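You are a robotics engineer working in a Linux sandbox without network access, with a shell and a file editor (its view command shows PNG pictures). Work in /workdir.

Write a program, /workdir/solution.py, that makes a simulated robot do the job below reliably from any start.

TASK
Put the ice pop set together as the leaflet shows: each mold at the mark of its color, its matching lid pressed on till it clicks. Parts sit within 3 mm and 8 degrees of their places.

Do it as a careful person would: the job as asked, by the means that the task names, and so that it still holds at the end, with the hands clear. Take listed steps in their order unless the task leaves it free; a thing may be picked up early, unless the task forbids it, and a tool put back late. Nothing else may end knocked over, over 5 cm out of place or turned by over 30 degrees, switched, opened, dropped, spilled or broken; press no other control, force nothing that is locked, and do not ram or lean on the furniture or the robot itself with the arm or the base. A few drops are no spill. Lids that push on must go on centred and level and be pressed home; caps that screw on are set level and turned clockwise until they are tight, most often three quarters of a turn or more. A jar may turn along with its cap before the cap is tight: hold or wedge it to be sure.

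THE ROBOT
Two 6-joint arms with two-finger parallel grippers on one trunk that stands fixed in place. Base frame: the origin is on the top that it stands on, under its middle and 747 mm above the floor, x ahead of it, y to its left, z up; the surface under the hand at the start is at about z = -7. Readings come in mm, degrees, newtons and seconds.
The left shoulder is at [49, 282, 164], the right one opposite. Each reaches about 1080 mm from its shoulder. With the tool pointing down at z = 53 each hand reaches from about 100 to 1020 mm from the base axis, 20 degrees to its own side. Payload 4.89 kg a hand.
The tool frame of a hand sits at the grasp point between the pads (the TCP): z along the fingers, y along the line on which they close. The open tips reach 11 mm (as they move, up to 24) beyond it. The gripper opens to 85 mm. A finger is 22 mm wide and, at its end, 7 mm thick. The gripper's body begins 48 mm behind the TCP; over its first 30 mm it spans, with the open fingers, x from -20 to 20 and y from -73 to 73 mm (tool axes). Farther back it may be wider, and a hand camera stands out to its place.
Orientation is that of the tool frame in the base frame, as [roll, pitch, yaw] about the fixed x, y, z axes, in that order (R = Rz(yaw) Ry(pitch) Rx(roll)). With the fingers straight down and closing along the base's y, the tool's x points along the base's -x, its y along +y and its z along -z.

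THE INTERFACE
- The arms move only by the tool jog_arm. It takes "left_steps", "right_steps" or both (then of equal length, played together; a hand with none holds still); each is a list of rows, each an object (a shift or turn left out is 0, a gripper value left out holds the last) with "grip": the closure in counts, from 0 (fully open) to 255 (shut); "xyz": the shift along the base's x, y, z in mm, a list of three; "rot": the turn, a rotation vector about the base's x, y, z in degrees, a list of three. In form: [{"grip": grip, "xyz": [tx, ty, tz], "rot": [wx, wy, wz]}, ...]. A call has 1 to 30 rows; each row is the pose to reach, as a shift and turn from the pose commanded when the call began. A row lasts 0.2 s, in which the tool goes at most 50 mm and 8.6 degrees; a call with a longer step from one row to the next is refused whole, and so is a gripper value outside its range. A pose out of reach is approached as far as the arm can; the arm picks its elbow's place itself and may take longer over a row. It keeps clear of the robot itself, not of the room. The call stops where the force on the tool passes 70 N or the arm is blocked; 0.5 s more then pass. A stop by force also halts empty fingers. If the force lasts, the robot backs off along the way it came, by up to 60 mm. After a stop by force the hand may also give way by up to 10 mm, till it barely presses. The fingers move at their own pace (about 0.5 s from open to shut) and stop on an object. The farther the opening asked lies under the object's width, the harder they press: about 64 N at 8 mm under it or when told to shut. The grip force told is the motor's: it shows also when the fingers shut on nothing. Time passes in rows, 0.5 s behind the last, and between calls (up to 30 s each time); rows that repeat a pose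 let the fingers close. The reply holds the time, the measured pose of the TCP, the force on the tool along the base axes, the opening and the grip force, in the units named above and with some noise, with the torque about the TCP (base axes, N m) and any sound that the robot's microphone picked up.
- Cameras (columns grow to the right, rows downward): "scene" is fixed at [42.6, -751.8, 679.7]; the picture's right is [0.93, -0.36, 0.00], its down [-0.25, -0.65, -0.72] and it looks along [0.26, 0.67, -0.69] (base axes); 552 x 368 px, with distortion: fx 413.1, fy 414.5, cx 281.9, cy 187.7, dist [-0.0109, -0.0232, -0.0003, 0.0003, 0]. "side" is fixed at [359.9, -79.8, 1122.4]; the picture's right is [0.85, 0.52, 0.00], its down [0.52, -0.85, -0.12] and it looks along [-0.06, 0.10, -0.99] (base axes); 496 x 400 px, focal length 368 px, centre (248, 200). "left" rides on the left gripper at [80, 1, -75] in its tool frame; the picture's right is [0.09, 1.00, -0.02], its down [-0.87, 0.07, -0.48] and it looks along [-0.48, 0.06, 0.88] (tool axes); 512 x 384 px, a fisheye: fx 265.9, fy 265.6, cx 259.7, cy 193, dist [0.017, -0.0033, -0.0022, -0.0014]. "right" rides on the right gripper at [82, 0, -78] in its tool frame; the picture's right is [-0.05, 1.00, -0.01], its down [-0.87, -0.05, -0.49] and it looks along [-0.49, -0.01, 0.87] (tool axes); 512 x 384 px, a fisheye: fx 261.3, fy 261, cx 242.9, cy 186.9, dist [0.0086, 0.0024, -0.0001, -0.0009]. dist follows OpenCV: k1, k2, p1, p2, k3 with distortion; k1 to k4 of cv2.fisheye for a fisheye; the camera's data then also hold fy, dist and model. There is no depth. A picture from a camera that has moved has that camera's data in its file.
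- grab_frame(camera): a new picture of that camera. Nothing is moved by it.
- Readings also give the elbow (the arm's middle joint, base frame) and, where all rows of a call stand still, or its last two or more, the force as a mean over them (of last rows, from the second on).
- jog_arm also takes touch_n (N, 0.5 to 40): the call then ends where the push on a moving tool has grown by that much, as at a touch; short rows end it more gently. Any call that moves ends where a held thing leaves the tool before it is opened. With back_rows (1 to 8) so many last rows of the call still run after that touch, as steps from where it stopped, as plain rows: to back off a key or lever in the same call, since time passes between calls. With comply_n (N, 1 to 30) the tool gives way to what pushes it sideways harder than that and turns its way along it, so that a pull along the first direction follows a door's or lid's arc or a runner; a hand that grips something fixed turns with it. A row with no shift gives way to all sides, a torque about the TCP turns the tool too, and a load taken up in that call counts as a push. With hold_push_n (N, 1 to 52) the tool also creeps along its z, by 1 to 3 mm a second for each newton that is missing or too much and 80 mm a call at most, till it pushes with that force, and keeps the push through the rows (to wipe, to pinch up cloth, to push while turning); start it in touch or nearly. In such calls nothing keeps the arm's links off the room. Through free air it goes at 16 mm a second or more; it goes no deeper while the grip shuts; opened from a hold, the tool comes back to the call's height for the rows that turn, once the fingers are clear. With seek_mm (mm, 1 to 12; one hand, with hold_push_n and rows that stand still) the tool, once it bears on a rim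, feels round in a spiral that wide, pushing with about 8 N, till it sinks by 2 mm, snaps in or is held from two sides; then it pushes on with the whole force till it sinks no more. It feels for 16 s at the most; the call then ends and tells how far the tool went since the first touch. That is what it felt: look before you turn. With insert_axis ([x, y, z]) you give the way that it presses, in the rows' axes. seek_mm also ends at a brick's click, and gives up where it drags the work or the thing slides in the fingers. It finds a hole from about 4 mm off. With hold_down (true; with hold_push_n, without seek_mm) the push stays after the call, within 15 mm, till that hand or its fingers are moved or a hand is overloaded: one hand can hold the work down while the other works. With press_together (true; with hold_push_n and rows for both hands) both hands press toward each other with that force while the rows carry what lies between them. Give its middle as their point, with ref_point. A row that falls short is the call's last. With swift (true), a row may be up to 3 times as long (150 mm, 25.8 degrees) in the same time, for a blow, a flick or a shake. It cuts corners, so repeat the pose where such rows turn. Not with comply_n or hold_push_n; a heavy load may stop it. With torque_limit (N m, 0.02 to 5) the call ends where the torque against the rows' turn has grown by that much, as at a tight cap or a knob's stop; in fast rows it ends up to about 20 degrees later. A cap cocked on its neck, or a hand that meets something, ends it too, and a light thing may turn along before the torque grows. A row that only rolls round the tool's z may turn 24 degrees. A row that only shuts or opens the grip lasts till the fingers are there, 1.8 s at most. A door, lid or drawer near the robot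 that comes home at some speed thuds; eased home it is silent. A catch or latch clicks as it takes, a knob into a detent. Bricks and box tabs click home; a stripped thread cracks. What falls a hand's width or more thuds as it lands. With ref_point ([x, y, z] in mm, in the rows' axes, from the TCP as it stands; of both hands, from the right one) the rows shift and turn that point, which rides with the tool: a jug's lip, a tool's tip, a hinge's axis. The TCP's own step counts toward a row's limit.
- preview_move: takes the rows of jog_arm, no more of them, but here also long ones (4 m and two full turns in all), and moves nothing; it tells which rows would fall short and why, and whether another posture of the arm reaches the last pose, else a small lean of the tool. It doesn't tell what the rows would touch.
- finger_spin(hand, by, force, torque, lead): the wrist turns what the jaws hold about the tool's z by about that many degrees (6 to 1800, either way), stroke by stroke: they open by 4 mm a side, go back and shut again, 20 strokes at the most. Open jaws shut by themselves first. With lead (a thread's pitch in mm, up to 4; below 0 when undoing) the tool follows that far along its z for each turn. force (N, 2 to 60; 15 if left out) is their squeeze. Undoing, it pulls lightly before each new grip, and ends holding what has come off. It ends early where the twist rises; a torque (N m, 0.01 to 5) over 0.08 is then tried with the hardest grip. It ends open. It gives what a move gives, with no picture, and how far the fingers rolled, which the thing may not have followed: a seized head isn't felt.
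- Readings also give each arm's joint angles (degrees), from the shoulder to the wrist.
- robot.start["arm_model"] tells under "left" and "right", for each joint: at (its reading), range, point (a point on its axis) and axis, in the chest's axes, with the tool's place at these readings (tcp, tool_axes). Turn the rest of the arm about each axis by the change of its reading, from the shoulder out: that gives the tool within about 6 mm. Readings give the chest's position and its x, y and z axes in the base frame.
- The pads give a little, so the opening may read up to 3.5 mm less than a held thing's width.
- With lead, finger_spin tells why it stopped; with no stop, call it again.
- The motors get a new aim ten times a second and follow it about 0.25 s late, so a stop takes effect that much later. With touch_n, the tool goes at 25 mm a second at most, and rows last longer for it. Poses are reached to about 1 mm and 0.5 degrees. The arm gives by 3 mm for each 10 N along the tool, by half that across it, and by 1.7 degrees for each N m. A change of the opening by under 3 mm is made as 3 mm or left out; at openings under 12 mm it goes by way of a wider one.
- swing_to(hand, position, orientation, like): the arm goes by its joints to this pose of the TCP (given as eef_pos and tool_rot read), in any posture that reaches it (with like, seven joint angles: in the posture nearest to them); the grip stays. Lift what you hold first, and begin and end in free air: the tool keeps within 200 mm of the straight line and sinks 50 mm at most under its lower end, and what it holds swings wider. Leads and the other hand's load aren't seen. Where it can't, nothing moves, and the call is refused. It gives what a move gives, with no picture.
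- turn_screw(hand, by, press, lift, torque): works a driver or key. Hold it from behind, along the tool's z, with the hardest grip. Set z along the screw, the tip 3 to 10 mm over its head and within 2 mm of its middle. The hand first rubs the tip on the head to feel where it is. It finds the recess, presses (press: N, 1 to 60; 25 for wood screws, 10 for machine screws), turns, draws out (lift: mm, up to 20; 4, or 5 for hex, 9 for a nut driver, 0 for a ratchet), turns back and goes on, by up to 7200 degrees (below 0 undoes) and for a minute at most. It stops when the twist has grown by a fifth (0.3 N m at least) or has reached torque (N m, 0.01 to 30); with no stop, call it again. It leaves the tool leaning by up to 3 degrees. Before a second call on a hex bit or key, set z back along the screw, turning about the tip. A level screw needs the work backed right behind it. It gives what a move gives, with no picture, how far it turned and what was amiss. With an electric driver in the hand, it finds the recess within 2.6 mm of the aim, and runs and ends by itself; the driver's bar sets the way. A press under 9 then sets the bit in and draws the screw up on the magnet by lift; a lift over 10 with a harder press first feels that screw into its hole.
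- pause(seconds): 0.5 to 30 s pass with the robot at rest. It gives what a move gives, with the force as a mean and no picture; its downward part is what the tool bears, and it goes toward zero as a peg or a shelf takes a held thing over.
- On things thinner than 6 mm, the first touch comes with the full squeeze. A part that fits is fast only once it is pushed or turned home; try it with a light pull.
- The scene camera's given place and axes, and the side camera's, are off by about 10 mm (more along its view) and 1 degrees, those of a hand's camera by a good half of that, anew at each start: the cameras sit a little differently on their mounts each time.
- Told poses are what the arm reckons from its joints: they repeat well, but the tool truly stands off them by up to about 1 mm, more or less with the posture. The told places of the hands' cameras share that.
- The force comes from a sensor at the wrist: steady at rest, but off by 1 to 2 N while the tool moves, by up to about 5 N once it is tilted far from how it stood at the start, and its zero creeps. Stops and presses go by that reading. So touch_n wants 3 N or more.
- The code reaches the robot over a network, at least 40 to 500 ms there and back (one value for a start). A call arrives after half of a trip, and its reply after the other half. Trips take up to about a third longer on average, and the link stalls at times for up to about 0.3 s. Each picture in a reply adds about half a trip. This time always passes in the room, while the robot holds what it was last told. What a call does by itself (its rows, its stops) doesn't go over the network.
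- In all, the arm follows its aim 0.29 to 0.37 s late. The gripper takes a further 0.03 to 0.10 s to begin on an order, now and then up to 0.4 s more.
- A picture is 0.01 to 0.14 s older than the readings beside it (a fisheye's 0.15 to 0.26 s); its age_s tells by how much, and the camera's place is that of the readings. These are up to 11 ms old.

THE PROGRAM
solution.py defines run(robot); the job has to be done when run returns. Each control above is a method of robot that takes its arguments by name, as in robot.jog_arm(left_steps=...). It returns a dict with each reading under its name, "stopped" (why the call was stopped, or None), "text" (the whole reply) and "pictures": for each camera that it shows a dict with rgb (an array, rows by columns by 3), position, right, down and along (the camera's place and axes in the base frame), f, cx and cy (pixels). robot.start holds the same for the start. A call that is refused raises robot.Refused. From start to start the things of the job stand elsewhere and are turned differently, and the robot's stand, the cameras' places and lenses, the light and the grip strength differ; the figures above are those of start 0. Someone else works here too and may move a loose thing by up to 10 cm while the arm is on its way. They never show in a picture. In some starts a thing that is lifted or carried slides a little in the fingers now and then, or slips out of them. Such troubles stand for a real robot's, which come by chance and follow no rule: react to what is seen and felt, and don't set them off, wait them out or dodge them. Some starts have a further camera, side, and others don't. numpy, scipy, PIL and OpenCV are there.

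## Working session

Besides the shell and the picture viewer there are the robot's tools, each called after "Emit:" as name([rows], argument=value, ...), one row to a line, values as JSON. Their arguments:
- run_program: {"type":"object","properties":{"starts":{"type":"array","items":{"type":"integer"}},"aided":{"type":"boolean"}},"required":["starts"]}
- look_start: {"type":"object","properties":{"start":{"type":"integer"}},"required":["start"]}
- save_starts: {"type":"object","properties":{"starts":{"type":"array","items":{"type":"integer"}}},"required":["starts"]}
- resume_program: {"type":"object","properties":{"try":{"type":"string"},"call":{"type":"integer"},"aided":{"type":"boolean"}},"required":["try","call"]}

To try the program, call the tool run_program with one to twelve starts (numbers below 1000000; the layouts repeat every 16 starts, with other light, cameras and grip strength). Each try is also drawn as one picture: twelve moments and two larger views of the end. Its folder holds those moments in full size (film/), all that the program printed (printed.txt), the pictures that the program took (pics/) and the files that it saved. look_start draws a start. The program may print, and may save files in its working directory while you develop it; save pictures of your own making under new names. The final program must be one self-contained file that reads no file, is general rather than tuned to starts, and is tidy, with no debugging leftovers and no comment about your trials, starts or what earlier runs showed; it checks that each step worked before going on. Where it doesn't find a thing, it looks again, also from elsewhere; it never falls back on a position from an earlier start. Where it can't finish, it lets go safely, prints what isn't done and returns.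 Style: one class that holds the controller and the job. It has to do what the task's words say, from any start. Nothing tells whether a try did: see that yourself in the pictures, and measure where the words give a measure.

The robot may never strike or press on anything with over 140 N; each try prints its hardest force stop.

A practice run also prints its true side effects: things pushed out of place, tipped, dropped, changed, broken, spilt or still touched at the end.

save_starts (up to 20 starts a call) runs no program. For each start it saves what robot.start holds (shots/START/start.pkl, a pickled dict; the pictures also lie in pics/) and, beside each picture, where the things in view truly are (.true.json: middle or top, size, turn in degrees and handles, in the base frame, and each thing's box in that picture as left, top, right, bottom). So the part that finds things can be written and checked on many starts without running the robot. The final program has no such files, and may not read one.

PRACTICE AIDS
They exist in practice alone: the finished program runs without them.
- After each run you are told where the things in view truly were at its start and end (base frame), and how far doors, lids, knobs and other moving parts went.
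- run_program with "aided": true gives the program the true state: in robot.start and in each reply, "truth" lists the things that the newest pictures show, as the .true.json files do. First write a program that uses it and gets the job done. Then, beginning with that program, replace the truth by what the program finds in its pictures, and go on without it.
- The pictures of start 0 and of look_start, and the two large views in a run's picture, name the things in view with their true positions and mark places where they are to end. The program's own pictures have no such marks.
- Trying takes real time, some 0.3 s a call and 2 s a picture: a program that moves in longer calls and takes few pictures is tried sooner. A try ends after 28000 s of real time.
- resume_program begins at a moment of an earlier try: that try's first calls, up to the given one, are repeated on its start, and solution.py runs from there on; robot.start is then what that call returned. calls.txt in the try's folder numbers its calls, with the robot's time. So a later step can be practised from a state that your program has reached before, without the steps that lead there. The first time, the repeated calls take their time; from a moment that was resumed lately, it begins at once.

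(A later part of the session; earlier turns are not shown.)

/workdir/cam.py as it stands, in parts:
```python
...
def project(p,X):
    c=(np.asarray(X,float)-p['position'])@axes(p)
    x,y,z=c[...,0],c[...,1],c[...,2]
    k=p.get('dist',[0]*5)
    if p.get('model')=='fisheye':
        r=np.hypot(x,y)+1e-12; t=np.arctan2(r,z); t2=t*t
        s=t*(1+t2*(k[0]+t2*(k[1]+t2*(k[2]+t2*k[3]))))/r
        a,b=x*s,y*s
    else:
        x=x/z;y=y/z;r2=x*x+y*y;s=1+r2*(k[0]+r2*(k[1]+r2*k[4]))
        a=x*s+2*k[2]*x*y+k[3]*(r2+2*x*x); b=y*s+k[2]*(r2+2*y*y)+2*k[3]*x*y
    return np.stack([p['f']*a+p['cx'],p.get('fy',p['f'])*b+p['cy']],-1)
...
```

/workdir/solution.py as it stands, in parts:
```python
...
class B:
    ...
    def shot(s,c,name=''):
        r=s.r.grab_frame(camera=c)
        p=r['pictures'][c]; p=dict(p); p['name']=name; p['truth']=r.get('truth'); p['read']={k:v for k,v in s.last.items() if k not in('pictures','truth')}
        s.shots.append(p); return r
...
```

View /workdir/v/room.png

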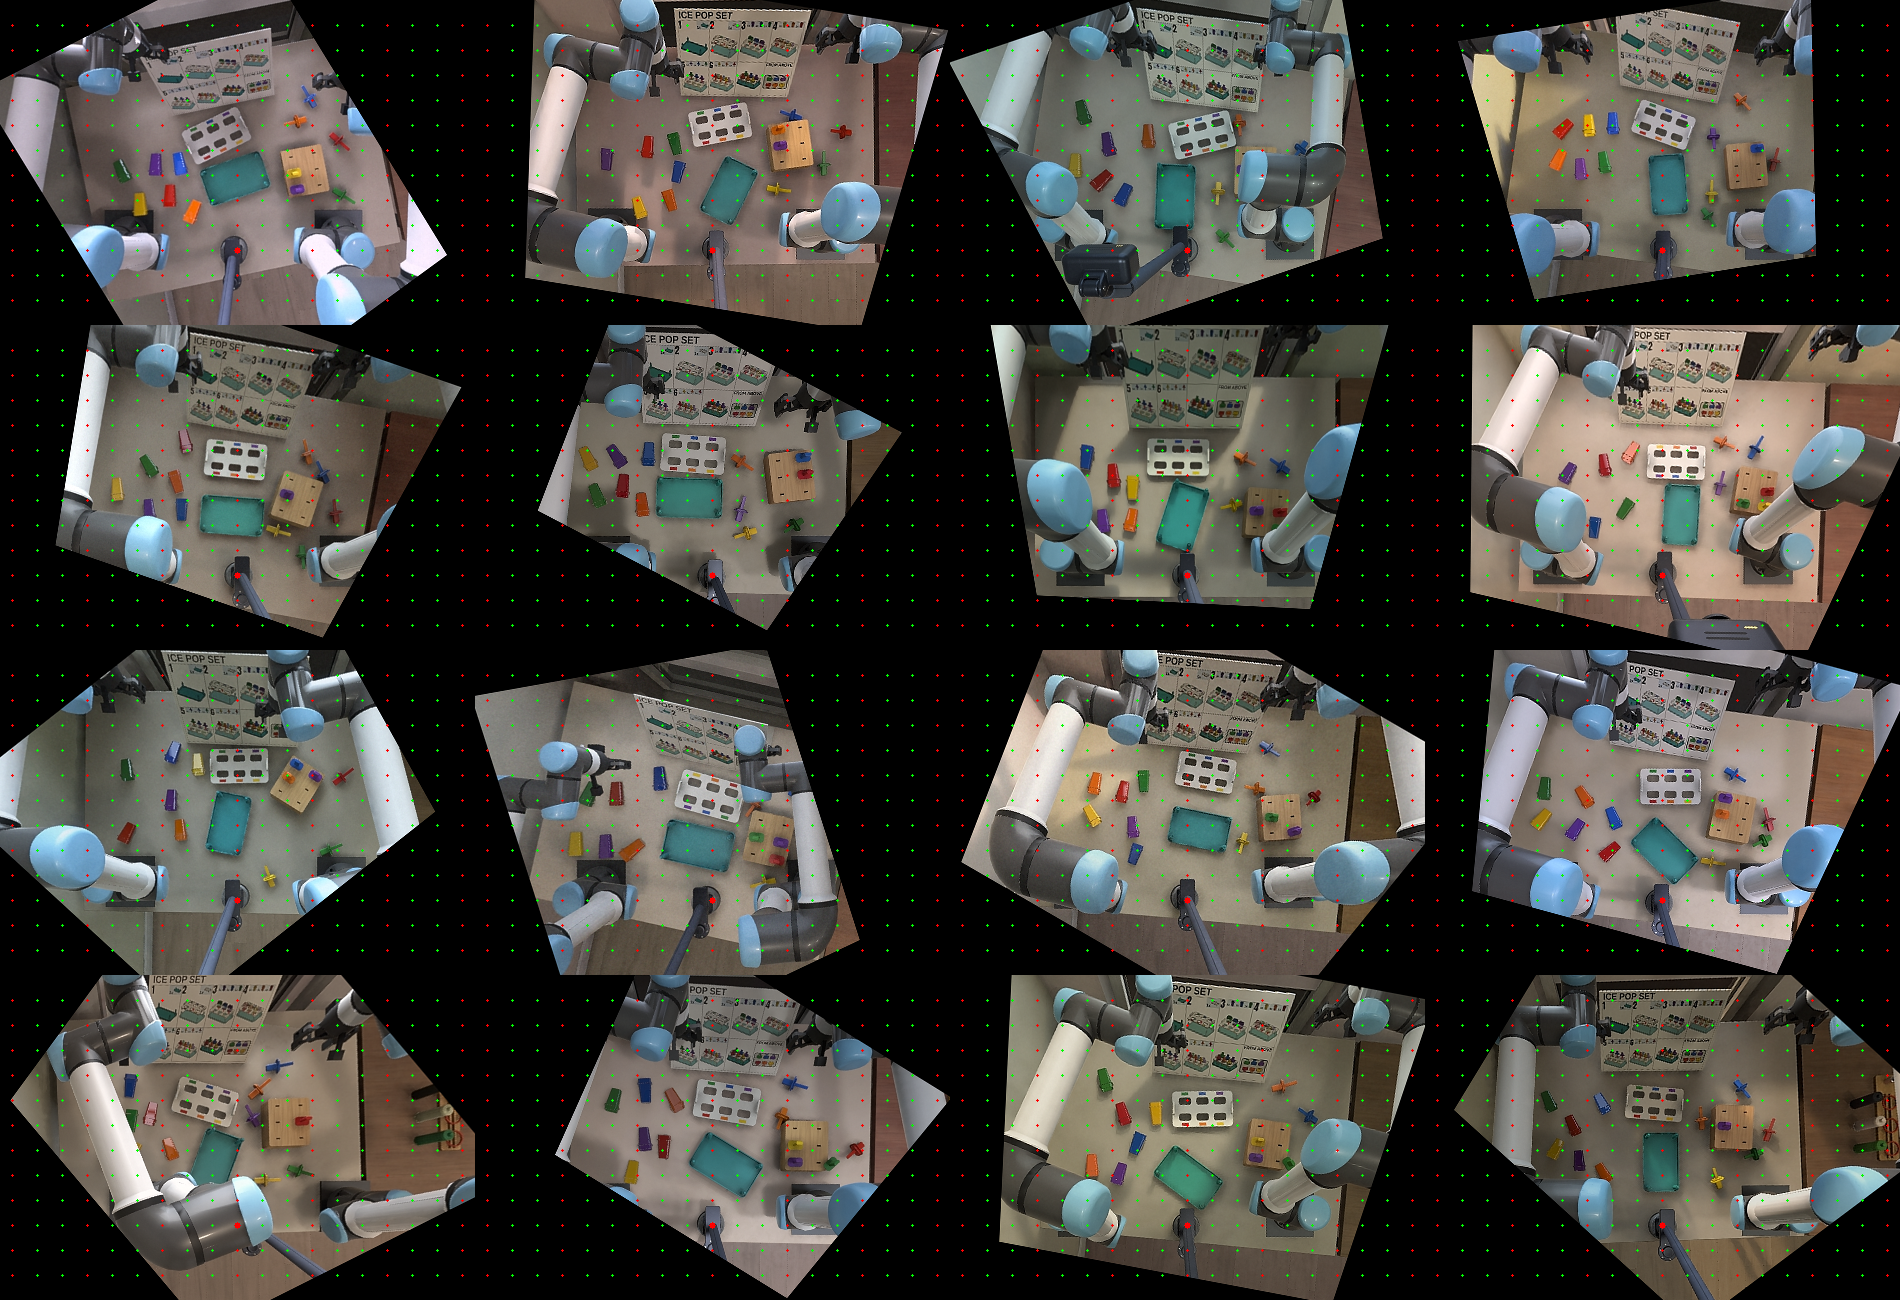

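```bash
cd /workdir; mkdir -p src
cat > src/10_head.py <<'E'
"""Put the ice pop set together: the frame on the stand, then the molds, then the lids.

Things are found by fitting their outlines to pictures of the hand cameras, which are first
calibrated on the frame's marks. A lying part is picked up by one hand and passed to the other,
which takes it by its upper end and sets it in from above.

Poses are 4 x 4 matrices, lengths are in mm and angles in degrees.
"""
from functools import lru_cache
from itertools import combinations, product
from types import SimpleNamespace

import cv2
import numpy as np
from scipy.optimize import least_squares
from scipy.spatial.distance import cdist
from scipy.spatial.transform import Rotation

X, Y, Z = np.eye(3)


# ---------------------------------------------------------------- geometry

def shift(offset):
    pose = np.eye(4)
    pose[:3, 3] = offset
    return pose


def turn(vector):
    pose = np.eye(4)
    pose[:3, :3] = cv2.Rodrigues(np.radians(np.asarray(vector, float)))[0]
    return pose


def pose_of(axes, position):
    pose = shift(position)
    pose[:3, :3] = axes
    return pose


def inverse(pose):
    return pose_of(pose[:3, :3].T, -pose[:3, 3] @ pose[:3, :3])


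def apply(pose, points):
    return np.asarray(points) @ pose[:3, :3].T + pose[:3, 3]


def length(vectors):
    return np.linalg.norm(vectors, axis=-1)


def unit(vectors):
    return vectors / (length(vectors)[..., None] + 1e-12)


def difference(start, end):
    """The shift and the rotation vector, in base axes, from one pose to another."""
    rotation = Rotation.from_matrix(end[:3, :3] @ start[:3, :3].T)
    return end[:3, 3] - start[:3, 3], rotation.as_rotvec(degrees=True)


def straight(start, end, step=40.0, swing=7.0):
    """Poses on the straight way from start (left out) to end."""
    offset, vector = difference(start, end)
    count = int(max(length(offset) / step, length(vector) / swing)) + 1
    return [pose_of((turn(vector * part) @ start)[:3, :3], start[:3, 3] + offset * part)
            for part in np.arange(1, count + 1) / count]


def ring(width, depth, radius, z, at=(0, 0)):
    """Corner points of a level rounded rectangle."""
    angles = np.radians(np.add.outer([0, 90, 180, 270], np.linspace(0, 90, 5))).ravel()
    x = np.repeat([1, -1, -1, 1], 5) * (width / 2 - radius) + radius * np.cos(angles)
    y = np.repeat([1, 1, -1, -1], 5) * (depth / 2 - radius) + radius * np.sin(angles)
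    return np.c_[x + at[0], y + at[1], np.full(20, float(z))]


def prism(width, depth, radius, bottom, top, at=(0, 0)):
    return np.r_[ring(width, depth, radius, bottom, at), ring(width, depth, radius, top, at)]


def rod(start, end, radius):
    """Spheres (x, y, z, radius) that fill a rod."""
    start, end = np.asarray(start, float), np.asarray(end, float)
    count = int(length(end - start) / radius) + 2
    spheres = np.full((count, 4), float(radius))
    spheres[:, :3] = start + np.outer(np.arange(count) / (count - 1), end - start)
    return spheres


def moved(pose, spheres):
    return np.c_[apply(pose, spheres[:, :3]), spheres[:, 3]]


def sphere_gap(some, others):
    return (cdist(some[:, :3], others[:, :3]) - some[:, 3:] - others[:, 3]).min()


def in_boxes(boxes, points):
    """The points in the axes of each box."""
    return (points - boxes.centre[:, None]) @ boxes.axes


def box_gap(spheres, boxes):
    outside = np.maximum(np.abs(in_boxes(boxes, spheres[:, :3])) - boxes.half[:, None], 0)
    return (length(outside) - spheres[:, 3]).min(initial=np.inf)


# ---------------------------------------------------------------- the set, at its nominal size

STEPS = [("mold", ("purple", "blue", "green")), ("mold", ("yellow", "orange", "red")),
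         ("lid", ("purple", "blue", "green")), ("lid", ("yellow", "orange", "red"))]
COLORS = STEPS[0][1] + STEPS[1][1]

# Hue range, and the saturations between which a pixel comes to count as the color.
PAINT = {"red": (-32, 11, 0.22, 0.45), "orange": (12, 38, 0.42, 0.66),
         "yellow": (41, 72, 0.35, 0.60), "green": (85, 150, 0.20, 0.42),
         "teal": (155, 200, 0.20, 0.42), "blue": (204, 246, 0.22, 0.45),
         "purple": (250, 312, 0.18, 0.40), "wood": (20, 50, 0.24, 0.38)}

SLOTS = np.array([[x, y, 0.0] for y in (-1, 1) for x in (-1, 0, 1)])
MARKS, HOLES = SLOTS * [70, 61, 0], SLOTS * [70, 32, 0]
POSTS = list(product((-109, 109), (-59, 59)))
FRAME_ON_TABLE, FRAME_ON_STAND = 19.7, 79.7  # heights of its top face, which holds its origin
BAR_WIDTH = 34.5                             # of the frame, between its rows of holes
FLANGE, RIM = 69.0, 86.0                     # heights on a mold
PLUG, PLATE = 49.0, 55.0                     # heights of their undersides on a lid
BLOCK_HEIGHT = 58.0
LEAFLET_SLOPE = 55.0
DRAWINGS = np.array([[x, y, 0.0] for y in (187, 56) for x in (-152, -51, 51, 152)][:7])

# Every shape is a list of convex pieces.
SHAPES = {
    "mold": [np.r_[ring(36, 18, 4, 0), prism(48, 28.4, 9, FLANGE, RIM)],
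             prism(56, 36, 12.5, FLANGE, 71.3)],
    "collar": [prism(48, 28.4, 9, FLANGE, RIM), prism(56, 36, 12.5, FLANGE, 71.3)],
    "lid": [prism(12, 3.5, 1, 0, PLUG), prism(41, 22, 6.5, PLUG, PLATE),
            prism(54, 34, 11, PLATE, 57.5), prism(24, 11, 4.5, 57.5, 96.5)],
    "frame": [prism(242, 142, 15, -7, -0.3)] + [prism(6, 50, 2, 0, 20, (x, 0)) for x in (-117, 117)]
             + [prism(18, 18, 9, -FRAME_ON_TABLE, -7, at) for at in POSTS],
    "stand": [prism(252, 152, 20, 0, 14.5)] + [prism(15.7, 15.7, 7.8, 3, 59.5, at) for at in POSTS]
             + [np.r_[prism(9.4, 9.4, 4.7, 59.5, 69.5, at), ring(6.4, 6.4, 3.2, 71.5, at)]
                for at in POSTS],
    "block": [prism(156, 180, 9, 0, BLOCK_HEIGHT)],
    "leaflet": [prism(440, 335, 1, -40, 8, (0, 162))],
}

# The ways in which a thing rests: its attitude and the height of its origin above the table.
RESTS = {
    "mold": [(turn(83.5 * X), 9.3), (turn(81.7 * Y), 18.0), (np.eye(4), 0.0), (turn(180 * X), RIM)],
    "lid": [(turn(106 * X), 32.2), (turn(111 * Y), 45.8), (turn(74.5 * X), 1.7),
            (np.eye(4), BLOCK_HEIGHT - PLUG)],
    "stand": [(np.eye(4), 0.0)],
    "block": [(np.eye(4), 0.0)],
}

# How far a fit may stray from its first guess: along and about x, y and z.
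RESTING = (30, 30, 1.5, 1.5, 1.5, 30)
LEVEL = (30, 30, 3, 0.05, 0.05, 30)
FREE = (30, 30, 30, 25, 25, 25)
GRIPPED = (6, 1, 6, 5, 15, 5)

# ---------------------------------------------------------------- the robot

HANDS = ("left", "right")
SIDE = {"left": 1, "right": -1}
OTHER = {"left": "right", "right": "left"}
UPPER_ARM, FOREARM, WRIST_OFFSET, WRIST_LINK, TOOL_LENGTH = 425.0, 392.0, 134.0, 100.0, 242.0
OPEN = 85.0
DOWN = turn(180 * Y)
TRUNK = np.r_[rod((0, 0, 10), (0, 0, 50), 62), rod((-80, 0, 105), (55, 0, 105), 38),
              rod((-5, 0, 100), (-170, 0, 900), 28)]
ROOM = np.array([[-420.0, -740.0], [830.0, 625.0]])  # x and y between which the arms stay


def tip_reach(opening):
    """How far the finger tips stand beyond the TCP."""
    return np.sqrt(57.15 ** 2 - (opening / 2 - 5.3) ** 2) - 32.4


@lru_cache(maxsize=None)
def gripper_spheres(opening):
    tip, half = tip_reach(opening), opening / 2
    rods = [rod((x, half + 3.5, tip - 3), (x, half + 3.5, tip - 8), 3.6) for x in (-8, -3, 3, 8)]
    for x in (-1, 1):
        rods += [rod((5 * x, half + 7, tip - 12), (5 * x, half + 7, tip - 38), 7),
                 rod((10 * x, half + 8, tip - 46), (10 * x, 13, -77), 10),
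                 rod((5 * x, half + 24, tip - 51), (5 * x, 55 + half / 6, -63 - half * 0.57), 11)]
    finger = np.concatenate(rods)
    return np.r_[finger, finger * [1, -1, 1, 1], rod((0, -18, -76), (0, 18, -76), 29),
                 rod((0, 0, -115), (0, 0, -150), 41), rod((-36, 0, -94), (-36, 0, -106), 25),
                 rod((45, 0, -118), (70, 0, -104), 10), [[82, 0, -97, 22]]]


# ---------------------------------------------------------------- pictures

def project(view, points):
    """Pixels of points in a hand camera's fisheye picture."""
    local = apply(inverse(view.pose), points)
    radius = np.hypot(local[..., 0], local[..., 1]) + 1e-9
    angle = np.arctan2(radius, local[..., 2])
    stretch = angle * np.polyval(view.lens, np.minimum(angle, 1.4) ** 2) / radius
    return local[..., :2] * stretch[..., None] * view.focal + view.centre


def at_height(view, pixel, z):
    """The point at that height which a pixel shows."""
    flat = (np.asarray(pixel) - view.centre) / view.focal
    angle = length(flat)
    for _ in range(4):
        angle = length(flat) / np.polyval(view.lens, angle ** 2)
    ray = view.pose[:3, :3] @ np.r_[unit(flat) * np.sin(angle), np.cos(angle)]
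    return view.pose[:3, 3] + ray * (z - view.pose[2, 3]) / min(ray[2], -0.05)


def sample(image, pixels):
    return cv2.remap(image, pixels.astype(np.float32), None, cv2.INTER_LINEAR)


def likeness(hsv, color):
    """From 0 to 1, how much pixels look like the color."""
    low, high, pale, full = PAINT[color]
    off = np.abs((hsv[..., 0] - (low + high) / 2 + 180) % 360 - 180) - (high - low) / 2
    return (np.clip(0.5 - off / 5, 0, 1) * np.clip((hsv[..., 1] - pale) / (full - pale), 0, 1)
            * np.clip((hsv[..., 1] * hsv[..., 2] - 0.03) / 0.05, 0, 1))


def outline(pieces, eye, spacing):
    """Points on the silhouette of convex pieces, with outward normals and their pieces' numbers."""
    ahead = np.concatenate(pieces).mean(0) - eye
    across = unit(np.cross(ahead, [0.3, 0.5, 0.8]))
    basis = np.array([across, np.cross(unit(ahead), across), ahead / (ahead @ ahead)]).T

    def flatten(points):
        local = (points - eye) @ basis
        return local[:, :2] / np.maximum(local[:, 2:], 0.05)

    hulls = [piece[cv2.convexHull(flatten(piece).astype(np.float32), returnPoints=False)[:, 0]]
             for piece in pieces]
    points, tangents, numbers = [], [], []
    for number, hull in enumerate(hulls):
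        edges = np.roll(hull, -1, 0) - hull
        spans = length(flatten(hull + edges) - flatten(hull)) + 1e-9
        ends = np.cumsum(spans)
        stations = np.arange(spacing / 2, ends[-1], spacing)
        k = np.searchsorted(ends, stations)
        points.append(hull[k] + edges[k] * (1 - (ends[k] - stations) / spans[k])[:, None])
        tangents.append(edges[k])
        numbers.append(np.full(len(k), number))
    points, tangents, numbers = map(np.concatenate, (points, tangents, numbers))
    flat, keep = flatten(points), np.ones(len(points), bool)
    for number, corners in enumerate(map(flatten, hulls)):
        outward = unit(np.roll(corners, -1, 0) - corners)[:, ::-1] * [1, -1]
        keep &= (numbers == number) | ((flat @ outward.T - (corners * outward).sum(1)).max(1) > 0.8)
    return points[keep], unit(np.cross(tangents, points - eye))[keep], numbers[keep]


class IcePopJob:
    """Controller and job. A step that goes wrong raises RuntimeError and is tried again."""

    def __init__(self, robot):
        self.robot = robot
        self.reading = robot.start
        self.rng = np.random.default_rng(0)
        model = robot.start["arm_model"]
        self.shoulder = {hand: np.add(robot.start["chest position"], model[hand]["point"][0])
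                         for hand in HANDS}
        self.limits = {hand: np.delete(model[hand]["range"], 2, 0) + [3, -3] for hand in HANDS}
        self.mount = {hand: np.eye(4) for hand in HANDS}   # true camera pose in the told one
        self.gains = {hand: np.ones(3) for hand in HANDS}  # white balance
        self.held = {hand: None for hand in HANDS}
        self.slots = {color: range(6) for color in COLORS}  # where each color's mark may be
        self.scale = 1.0
        self.table = 0.0
        self.frame, self.stand, self.block, self.leaflet = (
            self.new_thing(*names) for names in
            (("frame", "white"), ("stand", "teal"), ("block", "wood"), ("leaflet", "white")))
        self.parts = {names: self.new_thing(*names) for names in product(("mold", "lid"), COLORS)}
        self.things = [self.frame, self.stand, self.block, self.leaflet, *self.parts.values()]

    @staticmethod
    def new_thing(kind, color):
        """pose is None while it is unknown; in_tool is the pose in the hand that holds it."""
        return SimpleNamespace(kind=kind, color=color, name=f"{color} {kind}", pose=None,
                               in_tool=None, seated=False)

    def pieces(self, thing):
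        kind = "collar" if thing.seated and thing.kind == "mold" else thing.kind
        return [piece * self.scale for piece in SHAPES[kind]]

    def middle(self, thing):
        """The middle of a thing, in its own axes."""
        corners = np.concatenate(self.pieces(thing))
        return (corners.min(0) + corners.max(0)) / 2

    def boxes(self, *without):
        """Boxes round the pieces of the known things, but for those named and those in a hand."""
        left_out = [*without, *self.held.values()]
        rows = [(apply(thing.pose, (piece.min(0) + piece.max(0)) / 2), thing.pose[:3, :3],
                 np.ptp(piece, axis=0) / 2)
                for thing in self.things
                if thing.pose is not None and not any(thing is other for other in left_out)
                for piece in self.pieces(thing)]
        return SimpleNamespace(centre=np.reshape([row[0] for row in rows], (-1, 3)),
                               axes=np.reshape([row[1] for row in rows], (-1, 3, 3)),
                               half=np.reshape([row[2] for row in rows], (-1, 3)))

E
cat > src/20_arm.py <<'E'
    # ------------------------------------------------------------ the arms' model

    def tool(self, hand):
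        rotation = Rotation.from_euler("xyz", self.reading[f"{hand}_tool_rot"], degrees=True)
        return pose_of(rotation.as_matrix(), self.reading[f"{hand}_eef_pos"])

    def joints(self, hand):
        return np.delete(self.reading[f"{hand}_joint angles"], 2)

    def opening(self, hand):
        return self.reading[f"{hand}_width"]

    def chain(self, hand, joints):
        """The tool's pose at these joint angles, the elbow, the wrist and the arm's inward axis."""
        side = SIDE[hand]
        heading = turn(-side * joints[0] * Z)
        inward = -side * heading[:3, 1]
        elbow = self.shoulder[hand] + UPPER_ARM * (heading @ turn(joints[1] * Y))[:3, 2]
        wrist = elbow + FOREARM * (heading @ turn((joints[1] + joints[2]) * Y))[:3, 2]
        tool = (shift(wrist + WRIST_OFFSET * inward) @ heading
                @ turn((joints[1] + joints[2] - joints[3]) * Y) @ shift(WRIST_LINK * X)
                @ turn(side * (joints[4] - 90) * X) @ turn(side * joints[5] * Z)
                @ DOWN @ shift(TOOL_LENGTH * Z))
        return tool, elbow, wrist, inward

    def solve(self, hand, tool):
        """The joint angles for a pose of the tool, or None if it is out of reach."""
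        side = SIDE[hand]
        centre = apply(tool, -TOOL_LENGTH * Z) - self.shoulder[hand]
        radius = length(centre[:2])
        if radius < WRIST_OFFSET + 30:
            return None
        heading = np.degrees(np.arctan2(centre[1], centre[0])
                             + side * np.arcsin(WRIST_OFFSET / radius))
        local = turn(-heading * Z) @ tool @ DOWN
        pitch, roll = np.arctan2(local[0, 2], local[2, 2]), np.arcsin(np.clip(-local[1, 2], -1, 1))
        out = np.sqrt(radius ** 2 - WRIST_OFFSET ** 2) - WRIST_LINK * np.cos(pitch)
        up = centre[2] + WRIST_LINK * np.sin(pitch)
        cosine = (out ** 2 + up ** 2 - UPPER_ARM ** 2 - FOREARM ** 2) / (2 * UPPER_ARM * FOREARM)
        if abs(cosine) > 0.97 or abs(roll) > np.radians(72):
            return None
        bend = np.arccos(cosine)
        lean = np.arctan2(out, up) - np.arctan2(FOREARM * np.sin(bend), UPPER_ARM + FOREARM * cosine)
        joints = np.r_[-side * heading, np.degrees(
            [lean, bend, lean + bend - pitch, np.pi / 2 + side * roll,
             side * np.arctan2(local[1, 0], local[1, 1])])]
        low, high = self.limits[hand].T
        return joints if np.all((joints >= low) & (joints <= high)) else None

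    def body(self, hand, joints=None, opening=None, load=None):
        """The arm as groups of spheres; what isn't given is as it is now."""
        joints = self.joints(hand) if joints is None else joints
        opening = self.opening(hand) if opening is None else opening
        tool, elbow, wrist, inward = self.chain(hand, joints)
        shoulder, centre = self.shoulder[hand], apply(tool, -TOOL_LENGTH * Z)
        upper = np.r_[rod(shoulder - 150 * Z, shoulder, 66), rod(shoulder, shoulder + 150 * inward, 66),
                      rod(shoulder + 138 * inward, elbow + 138 * inward, 54)]
        fore = np.r_[rod(elbow + 20 * inward, elbow + 150 * inward, 62), rod(elbow, wrist, 46)]
        head = np.r_[rod(wrist, wrist + WRIST_OFFSET * inward, 43),
                     rod(1.3 * (wrist + WRIST_OFFSET * inward) - 0.3 * centre, centre, 43),
                     rod(apply(tool, -275 * Z), apply(tool, -180 * Z), 43)]
        gripper = moved(tool, gripper_spheres(round(opening)))
        if load is not None:
            gripper = np.r_[gripper, moved(tool, load)]
        return SimpleNamespace(upper=upper, fore=fore, head=head, gripper=gripper,
                               whole=np.r_[upper, fore, head, gripper])

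    def load(self, hand):
        """Spheres on what the hand holds, in the tool's axes."""
        thing = self.held[hand]
        if thing is None:
            return None
        rods = [rod(a, b, 6) for piece in self.pieces(thing)
                for a, b in combinations(np.r_[piece[2:20:5], piece[-18::5]], 2)]
        spheres = np.unique(np.round(np.concatenate(rods) / 6) * 6, axis=0)
        return moved(thing.in_tool, spheres)

    def clearance(self, arm, other, boxes):
        """The least room between an arm and the things, the table, the other arm and itself."""
        links = np.r_[arm.fore, arm.head] + [0, 0, 0, 8]
        outer = np.r_[links, arm.gripper]
        return min(box_gap(outer, boxes), sphere_gap(outer, TRUNK),
                   sphere_gap(np.r_[outer, arm.upper], other.whole),
                   sphere_gap(np.r_[arm.head, arm.gripper], arm.upper),
                   sphere_gap(arm.gripper, arm.fore),
                   5 * (outer[:, 2] - outer[:, 3] - self.table).min(),
                   (outer[:, :2] - outer[:, 3:] - ROOM[0]).min(),
                   (ROOM[1] - outer[:, :2] - outer[:, 3:]).min())

    def room_at(self, hand, tool, other, boxes, opening=None, load=None):
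        joints = self.solve(hand, tool)
        if joints is None:
            return -np.inf
        return self.clearance(self.body(hand, joints, opening, load), other, boxes)

    def route(self, hand, goal):
        """Poses of the tool along a free way to the goal."""
        start, end = self.joints(hand), self.solve(hand, goal)
        if end is None:
            raise RuntimeError(f"a pose is out of the {hand} hand's reach")
        other, boxes, load = self.body(OTHER[hand]), self.boxes(), self.load(hand)
        ends = [self.tool(hand), goal]

        def room(joints):
            return self.clearance(self.body(hand, joints, load=load), other, boxes)

        def way(corners):
            poses = []
            for a, b in zip(corners, corners[1:]):
                for joints in np.linspace(a, b, int(np.abs((b - a) / [2, 2, 2, 4, 4, 6]).max()) + 2)[1:]:
                    poses.append(self.chain(hand, joints)[0])
                    wanted = min(gap - 1.5 + 0.15 * length(poses[-1][:3, 3] - pose[:3, 3])
                                 for gap, pose in zip(end_gaps, ends))
                    if room(joints) < min(wanted, 25):
                        return None
            return poses

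        end_gaps = [room(start), room(end)]
        lifts = sorted(product((0, 50, 110, 190), repeat=2), key=sum)
        for attempt in range(300):
            over = [shift(lift * Z) @ pose for lift, pose in zip(lifts[attempt % len(lifts)], ends)]
            corners = [self.solve(hand, pose) for pose in over]
            corners = [joints for joints in corners if joints is not None]
            if attempt >= len(lifts):
                detour = (start + end) / 2 + self.rng.normal(0, [20, 15, 20, 25, 20, 50])
                if self.solve(hand, self.chain(hand, detour)[0]) is None or abs(detour[5]) > 170:
                    continue
                corners.insert(len(corners) // 2, detour)
            poses = way([start, *corners, end])
            if poses:
                return poses
        raise RuntimeError(f"the {hand} hand finds no free way")

    # ------------------------------------------------------------ moving

    def jog(self, hand, rows, **options):
        """One call of jog_arm. Returns why it was stopped, or None."""
        try:
            self.reading = self.robot.jog_arm(**{f"{hand}_steps": rows}, **options)
        except self.robot.Refused as refusal:
            raise RuntimeError(f"a move was refused: {refusal}") from refusal
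        for holder, thing in self.held.items():
            if thing is not None:
                thing.pose = self.tool(holder) @ thing.in_tool
        return self.reading["stopped"]

    def follow(self, hand, poses, step=40.0, **options):
        """Lead the tool through the poses. Returns why it was stopped, or None."""
        fine = [pose for a, b in zip([self.tool(hand), *poses], poses)
                for pose in straight(a, b, step / 5, 1.4)]
        stations = [self.tool(hand)]
        for pose in fine:
            offset, vector = difference(stations[-1], pose)
            if length(offset) > 0.8 * step or length(vector) > 6 or pose is fine[-1]:
                stations.append(pose)
        for first in range(0, len(stations) - 1, 30):
            steps = [difference(stations[first], pose) for pose in stations[first + 1:first + 31]]
            rows = [{"xyz": offset.tolist(), "rot": vector.tolist()} for offset, vector in steps]
            stopped = self.jog(hand, rows, **options)
            if stopped:
                return stopped
        return None

    def arrive(self, hand, poses, **options):
        stopped = self.follow(hand, poses, **options)
        offset, vector = difference(self.tool(hand), poses[-1])
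        if stopped or length(offset) > 6 or length(vector) > 3:
            raise RuntimeError(f"the {hand} hand fell short: {stopped or 'no room for the arm'}")

    def travel(self, hand, goal):
        self.arrive(hand, self.route(hand, goal))

    def trim(self, hand, goal):
        """Take out what a move has missed."""
        for _ in range(3):
            offset, vector = difference(self.tool(hand), goal)
            if length(offset) < 0.3 and length(vector) < 0.2:
                return
            self.arrive(hand, [goal], step=15)

    def set_opening(self, hand, opening):
        self.jog(hand, [{"grip": int(np.clip(round((85.3 - opening) * 2.99), 0, 255))}])

    def park(self, hand):
        """Take an arm out of the other's way."""
        goal = shift([430, 400 * SIDE[hand], 300]) @ DOWN
        if length(self.tool(hand)[:3, 3] - goal[:3, 3]) > 10:
            self.travel(hand, goal)

E
cat > src/30_see.py <<'E'
    # ------------------------------------------------------------ seeing

    def picture(self, hand):
        shot = self.robot.grab_frame(camera=hand)["pictures"][hand]
        axes = Rotation.from_matrix(np.array([shot["right"], shot["down"], shot["along"]]).T)
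        view = SimpleNamespace(
            hand=hand, raw=shot["rgb"], told=pose_of(axes.as_matrix(), shot["position"]),
            focal=np.array([shot["f"], shot["fy"]]), centre=np.array([shot["cx"], shot["cy"]]),
            lens=np.r_[shot["dist"][::-1], 1.0],
            robot=np.r_[self.body("left").whole, self.body("right").whole, TRUNK])
        return self.develop(view)

    def develop(self, view):
        """Apply what is known of the camera's mount and color cast to a view."""
        view.pose = view.told @ self.mount[view.hand]
        balanced = (view.raw * self.gains[view.hand] / 255).astype(np.float32)
        view.rgb = cv2.GaussianBlur(balanced, (0, 0), 0.6)
        view.hsv = cv2.cvtColor(view.rgb, cv2.COLOR_RGB2HSV)
        return view

    def look(self, hand, target, distance, heading=0.0, dip=80.0):
        """A view of the target from the free viewpoint that is nearest to the one asked for."""
        other, boxes, load = self.body(OTHER[hand]), self.boxes(), self.load(hand)
        changes = sorted(product((0, 60, 130), (0, 25, -25, 55, -55, 90, -90), (0, -15, 15, -30)),
                         key=lambda change: np.abs(change) @ [0.6, 1, 1.5])
        for farther, aside, steeper in changes:
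            tool = (shift(target) @ turn((heading + aside) * Z) @ turn((dip + steeper - 90) * Y)
                    @ shift((distance + farther) * Z) @ turn(29 * Y) @ DOWN @ shift([-81, 0, 77]))
            if self.room_at(hand, tool, other, boxes, load=load) > 20:
                self.travel(hand, tool)
                return self.picture(hand)
        raise RuntimeError(f"the {hand} camera finds no free viewpoint")

    @staticmethod
    def visible(view, points, boxes):
        """Which points lie in the picture, behind neither a box nor the robot."""
        eye, pixels = view.pose[:3, 3], project(view, points)
        rays, spheres = unit(points - eye), view.robot[:, :3] - eye
        along = rays @ spheres.T
        behind_robot = (((spheres ** 2).sum(1) - along ** 2 < (view.robot[:, 3] + 1.5) ** 2)
                        & (along > 25) & (along < length(points - eye)[:, None] + 5))
        start = in_boxes(boxes, eye[None])
        course = in_boxes(boxes, points) - start + 1e-9
        cuts = (np.multiply.outer([-1, 1], boxes.half[:, None]) - start) / course
        enter, leave = cuts.min(0).max(-1), cuts.max(0).min(-1)
        return (np.all((pixels > 4) & (pixels < np.subtract(view.raw.shape[1::-1], 5)), axis=1)
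                & (rays @ view.pose[:3, 2] > 0.53) & ~behind_robot.any(1)
                & ~((enter < leave) & (enter < 0.985) & (leave > 0)).any(0))

    def blobs(self, view, color, z, least, most):
        """Patches of a color whose area, taken to lie at height z, is within the bounds."""
        mask = (likeness(view.hsv, color) > 0.5).astype(np.uint8)
        mask = cv2.morphologyEx(mask, cv2.MORPH_OPEN, np.ones((3, 3), np.uint8))
        mask = cv2.morphologyEx(mask, cv2.MORPH_CLOSE, np.ones((3, 3), np.uint8))
        count, labels, stats, centres = cv2.connectedComponentsWithStats(mask)
        found = []
        for label in range(1, count):
            point = at_height(view, centres[label], z)
            area = stats[label, 4] * (length(point - view.pose[:3, 3]) / view.focal[0]) ** 2
            if least < area < most and np.all((point[:2] > ROOM[0]) & (point[:2] < ROOM[1] + 80)):
                found.append(SimpleNamespace(color=color, pixel=centres[label], point=point,
                                             mask=labels == label, view=view))
        return found

    def painted(self, thing):
        """The pieces of a thing that show by their color, and these colors."""
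        if thing is self.frame:
            return [prism(28, 12, 0.2, -0.1, 0, MARKS[self.slots[color][0]]) * self.scale
                    for color in COLORS], COLORS
        pieces = self.pieces(thing)
        return pieces, [thing.color] * len(pieces)

    def edges(self, view, thing, pose, boxes, reach):
        """Seek the picture's edges within reach (pixels) of the thing's outline at this pose."""
        eye = view.pose[:3, 3]
        pieces, colors = self.painted(thing)
        spacing = 5.0 if thing.kind in ("stand", "block") else 2.0
        points, normals, numbers = outline(pieces, apply(inverse(pose), eye), spacing)
        points, normals = apply(pose, points), normals @ pose[:3, :3].T
        seen = self.visible(view, points, boxes)
        if seen.sum() < 12:
            return None
        points, normals, colors = points[seen], normals[seen], np.array(colors)[numbers[seen]]
        pixel_size = length(points - eye) / view.focal[0]
        steps = np.arange(-reach - 2.5, reach + 2.6, 0.5)
        across = normals[:, None] * np.outer(pixel_size, steps)[..., None]
        strips = sample(view.rgb, project(view, points[:, None] + across))
        hsv = cv2.cvtColor(strips, cv2.COLOR_RGB2HSV)
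        inside = np.zeros(hsv.shape[:2])
        for color in set(colors):
            inside[colors == color] = likeness(hsv[colors == color], color)
        fall = np.clip(inside[:, :-8] - inside[:, 8:], 0, 1)
        change = strips[:, 5:-3] - strips[:, 3:-5]
        contrast = length(change - 0.6 * change.mean(2, keepdims=True))
        strength = contrast * np.minimum(fall, 0.5) * (1 - 0.5 * (steps[4:-4] / (reach + 0.5)) ** 2)
        rows, best = np.arange(len(points)), strength[:, 1:-1].argmax(1) + 1
        before, peak, after = (contrast[rows, best + k] for k in (-1, 0, 1))
        fraction = np.clip((after - before) / np.maximum(4 * peak - 2 * (before + after), 1e-6), -1, 1)
        return SimpleNamespace(points=points, normals=normals, pixel_size=pixel_size,
                               miss=steps[best + 4] + fraction / 2, share=seen.mean(),
                               sure=np.clip((fall[rows, best] - 0.1) / 0.3, 0, 1))

    def fit(self, thing, guess, views, slack, reach=8, axes=np.eye(3)):
        """Fit a thing's outline to the views, with so much slack along and about the axes.

        The result has the pose, the share of the seen outline that lies on edges (score) and
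        the greatest share of the outline that one view shows (seen).
        """
        boxes, pose, strayed = self.boxes(thing), guess, np.zeros(6)
        prior = np.diag(1.0 / np.square(slack))
        for reach in [r for r in (24, 16, 12, 8, 8, 5, 5, 3, 3, 2, 2) if r <= reach]:
            found = [e for e in (self.edges(view, thing, pose, boxes, reach) for view in views) if e]
            pivot = apply(pose, self.middle(thing))
            matrix, pull = prior.copy(), -prior @ strayed
            for e in found:
                levers = np.radians(np.cross(e.points - pivot, e.normals))
                slopes = np.c_[e.normals @ axes, levers @ axes] / e.pixel_size[:, None]
                weights = e.sure / (1 + (3 * e.miss / reach) ** 2) / reach
                matrix += slopes.T * weights @ slopes
                pull += slopes.T * weights @ e.miss
            step = np.linalg.solve(matrix, pull)
            strayed += step
            pose = shift(pivot + axes @ step[:3]) @ turn(axes @ step[3:]) @ shift(-pivot) @ pose
        hits = [e.sure * (np.abs(e.miss) < np.maximum(1.1, 0.7 / e.pixel_size)) for e in found]
        return SimpleNamespace(pose=pose, score=np.concatenate(hits).mean() if hits else 0.0,
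                               seen=max((e.share for e in found), default=0.0))

    def find_marks(self, view, z):
        """The pose at height z that explains most marks in a view, and each color's slot."""
        blobs = [blob for color in COLORS for blob in self.blobs(view, color, z, 90, 600)]
        marks = MARKS * self.scale
        best = (0.0, None, {})
        for one, two in combinations(blobs, 2):
            seen = two.point - one.point
            for i, j in product(self.slots[one.color], self.slots[two.color]):
                span = marks[j] - marks[i]
                if i == j or one.color == two.color or abs(length(seen) / length(span) - 1) > 0.18:
                    continue
                spread = marks * length(seen) / length(span)
                angle = np.degrees(np.arctan2(np.cross(span, seen)[2], span @ seen))
                pose = shift(one.point) @ turn(angle * Z) @ shift(-spread[i])
                gaps = cdist([blob.point for blob in blobs], apply(pose, spread))
                near = {blobs[b].color: (k, gaps[b, k]) for k, b in enumerate(gaps.argmin(0))
                        if gaps[b, k] < 10 and k in self.slots[blobs[b].color]}
                merit = sum(1 - gap / 30 for _, gap in near.values())
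                if len(near) >= 4 and merit > best[0]:
                    best = (merit, pose, {color: [k] for color, (k, _) in near.items()})
        return best[1:]

    # ------------------------------------------------------------ getting to know the scene

    def read_marks(self, hand):
        """Find the frame on the table and read which color belongs to which hole."""
        for x, y, heading in ((440, 0, 0), (440, 120, -30), (440, -120, 30), (330, 0, 0),
                              (520, 0, 40), (350, 200, 0), (350, -200, 0)):
            view = self.look(hand, [x, y, self.table], 470, heading, 78)
            pose, slots = self.find_marks(view, self.table + FRAME_ON_TABLE)
            if len(slots) == 6:
                self.slots, self.frame.pose = slots, pose
                return view
        raise RuntimeError("the frame's marks aren't found")

    def sight_marks(self, hand):
        """Views of the frame from all round, each with the pixels of the marks' middles."""
        sightings = []
        for distance, heading, dip in ((400, 0, 85), (290, 0, 55), (270, -55, 60), (260, -110, 78),
                                       (255, -50, 95), (255, 50, 95), (260, 110, 78), (270, 55, 60)):
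            view = self.look(hand, self.frame.pose[:3, 3], distance, heading, dip)
            pose, _ = self.find_marks(view, self.frame.pose[2, 3])
            if pose is not None:
                result = self.fit(self.frame, pose, [view], FREE, 12)
                if result.score > 0.7 and result.seen > 0.7:
                    self.frame.pose = pose
                    sightings.append((view, result.pose))
        return sightings

    def solve_mounts(self, sightings):
        """Fit the cameras' mounts, the set's scale and the frame's pose as each hand saw it.

        Returns these and the worst view's miss in pixels.
        """
        def unpack(values):
            return [(shift(v[:3]) @ turn(v[3:6]), shift(v[6:9]) @ turn(v[9] * Z))
                    for v in values[1:].reshape(-1, 10)]

        def misses(values):
            rows = []
            for (mount, frame), seen in zip(unpack(values), sightings.values()):
                for view, pose in seen:
                    mounted = SimpleNamespace(**{**vars(view), "pose": view.told @ mount})
                    rows.append(project(mounted, apply(frame, MARKS * values[0]))
                                - project(view, apply(pose, MARKS * self.scale)))
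            return np.ravel(rows)

        guess = [self.scale]
        for seen in sightings.values():
            pose = seen[-1][1]
            guess += [0] * 6 + [*pose[:3, 3], np.degrees(np.arctan2(pose[1, 0], pose[0, 0]))]
        result = least_squares(misses, guess, x_scale="jac")
        worst = length(result.fun.reshape(-1, 6, 2)).mean(1).max()
        return unpack(result.x), result.x[0], worst

    def calibrate(self):
        """Learn the cameras' mounts and color casts, the set's scale and the table's height."""
        sightings = {}
        for hand in HANDS:
            self.park(OTHER[hand])
            for _ in range(4):
                self.read_marks(hand)
                seen = self.sight_marks(hand)
                if len(seen) >= 6 and self.solve_mounts({hand: seen})[2] < 1.2:
                    break
            else:
                raise RuntimeError(f"the {hand} camera's views of the frame don't agree")
            sightings[hand] = seen
            bar = np.linspace(-80 * X, 80 * X, 9)[None]
            white = np.concatenate([sample(view.raw, project(view, apply(pose, bar)))[0]
                                    for view, pose in seen]) + 1.0
            self.gains[hand] = np.median(white.mean(1, keepdims=True) / white, axis=0)
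        solved, self.scale, _ = self.solve_mounts(sightings)
        for hand, (self.mount[hand], self.frame.pose) in zip(HANDS, solved):
            pass
        self.table = np.mean([frame[2, 3] for _, frame in solved]) - FRAME_ON_TABLE * self.scale

E
cat > src/dev.py <<'E'


import pickle, time, traceback
np.set_printoptions(suppress=True, precision=2, linewidth=200)
def zxz(p): return np.r_[p[:3,3], np.degrees(np.arctan2(p[1,0],p[0,0])), np.degrees(np.arccos(np.clip(p[2,2],-1,1)))].round(1).tolist()
class Spy:
    def __init__(s, robot): s.r=robot; s.start=robot.start; s.Refused=robot.Refused; s.log=[('start',{},robot.start)]; s.truth=robot.start.get('truth')
    def __getattr__(s, name):
        def call(**kw):
            try: r=getattr(s.r,name)(**kw)
            except s.Refused as e: s.log.append((name,kw,str(e))); raise
            s.log.append((name,kw,r)); s.truth=r.get('truth') or s.truth
            return r
        return call
    def save(s): pickle.dump(s.log,open('log.pkl','wb'))
E
cat > src/t_survey.py <<'E'
class Dev(IcePopJob):
    views=[]
    def picture(s,h):
        v=super().picture(h); s.views.append(v); return v
    def solve_mounts(s,x):
        r=super().solve_mounts(x); print([len(v) for v in x.values()],'scale %.4f worst %.2f'%r[1:],[zxz(f)[:4] for m,f in r[0]]); return r
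def run(robot):
    j=Dev(robot)
    try:
        j.calibrate(); n=len(j.views); print('table %.1f'%j.table,'cpu',time.process_time())
        for h in ('right','left'):
            j.park(OTHER[h]); m=SIDE[h]
            j.look(h,[300,-40*m,0],470,0,90); j.look(h,[330,330*m,0],420,0,92); j.look(h,[480,300*m,0],420,-20*m,75)
    except Exception: traceback.print_exc()
    pickle.dump(dict(views=[{k:x for k,x in vars(v).items() if k not in('rgb','hsv')} for v in j.views],state={k:x for k,x in vars(j).items() if k not in('robot','reading')}),open('survey.pkl','wb'))
E
cat src/10_head.py src/20_arm.py src/30_see.py src/dev.py src/t_survey.py > solution.py
python3 - <<'E'
from solution import *
import cam
for s in (0,5,12):
    j=IcePopJob(SimpleNamespace(start=cam.start(s)))
    for h in HANDS:
        print(j.joints(h), j.solve(h,j.tool(h)), difference(j.tool(h),j.chain(h,j.joints(h))[0]), j.clearance(j.body(h),j.body(OTHER[h]),j.boxes()))
S=pickle.load(open('runs/005_start22/shots.pkl','rb'));e=[]
for p in S:
    j.reading=p['read']
    for h in HANDS: e.append([length(x) for x in difference(j.tool(h),j.chain(h,j.joints(h))[0])])
print(np.max(e,0))
t=time.time();[j.clearance(j.body(h),j.body(OTHER[h]),j.boxes()) for _ in range(100)];print(time.time()-t,len(j.body(h).whole))
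E
```

```text
[ 4.8 16.9 79.6 96.5 90.1  4.8] [ 4.8  16.92 79.62 96.54 90.1   4.8 ] (array([-0.1 , -0.01,  0.37]), array([-0.  , -0.01, -0.  ])) 103.72746835159958
[-2.5  1.3 90.1 91.4 90.  -2.5] [-2.51  1.27 90.07 91.44 90.   -2.51] (array([-0.21,  0.1 , -0.59]), array([-0. ,  0.1, -0. ])) 103.84024732744408
[ 3.7  5.1 93.4 98.5 90.   3.6] [ 3.66  5.1  93.31 98.41 90.    3.66] (array([-0.17, -0.33, -0.62]), array([-0. , -0. , -0.1])) 103.84024732744402
[ 9.9  0.6 97.4 97.9 90.   9.9] [ 9.91  0.59 97.33 97.91 90.    9.91] (array([-0.35, -0.17, -0.75]), array([-0.02,  0.1 ,  0.  ])) 103.84024732744402
[-20.7  -7.  104.5  97.5  89.9 -20.7] [-20.81  -7.03 104.56  97.49  89.91 -20.81] (array([ 0.47, -0.73,  0.27]), array([ 0.01, -0.04,  0.  ])) 32.13132207066337
[ 19.2  11.5  92.1 103.6  89.9  19.2] [ 19.21  11.52  92.07 103.62  89.91  19.21] (array([-0.24, -0.2 , -0.11]), array([-0.01,  0.03,  0.  ])) 103.95295969476248
[1.13 0.17]
0.057088613510131836 153
```

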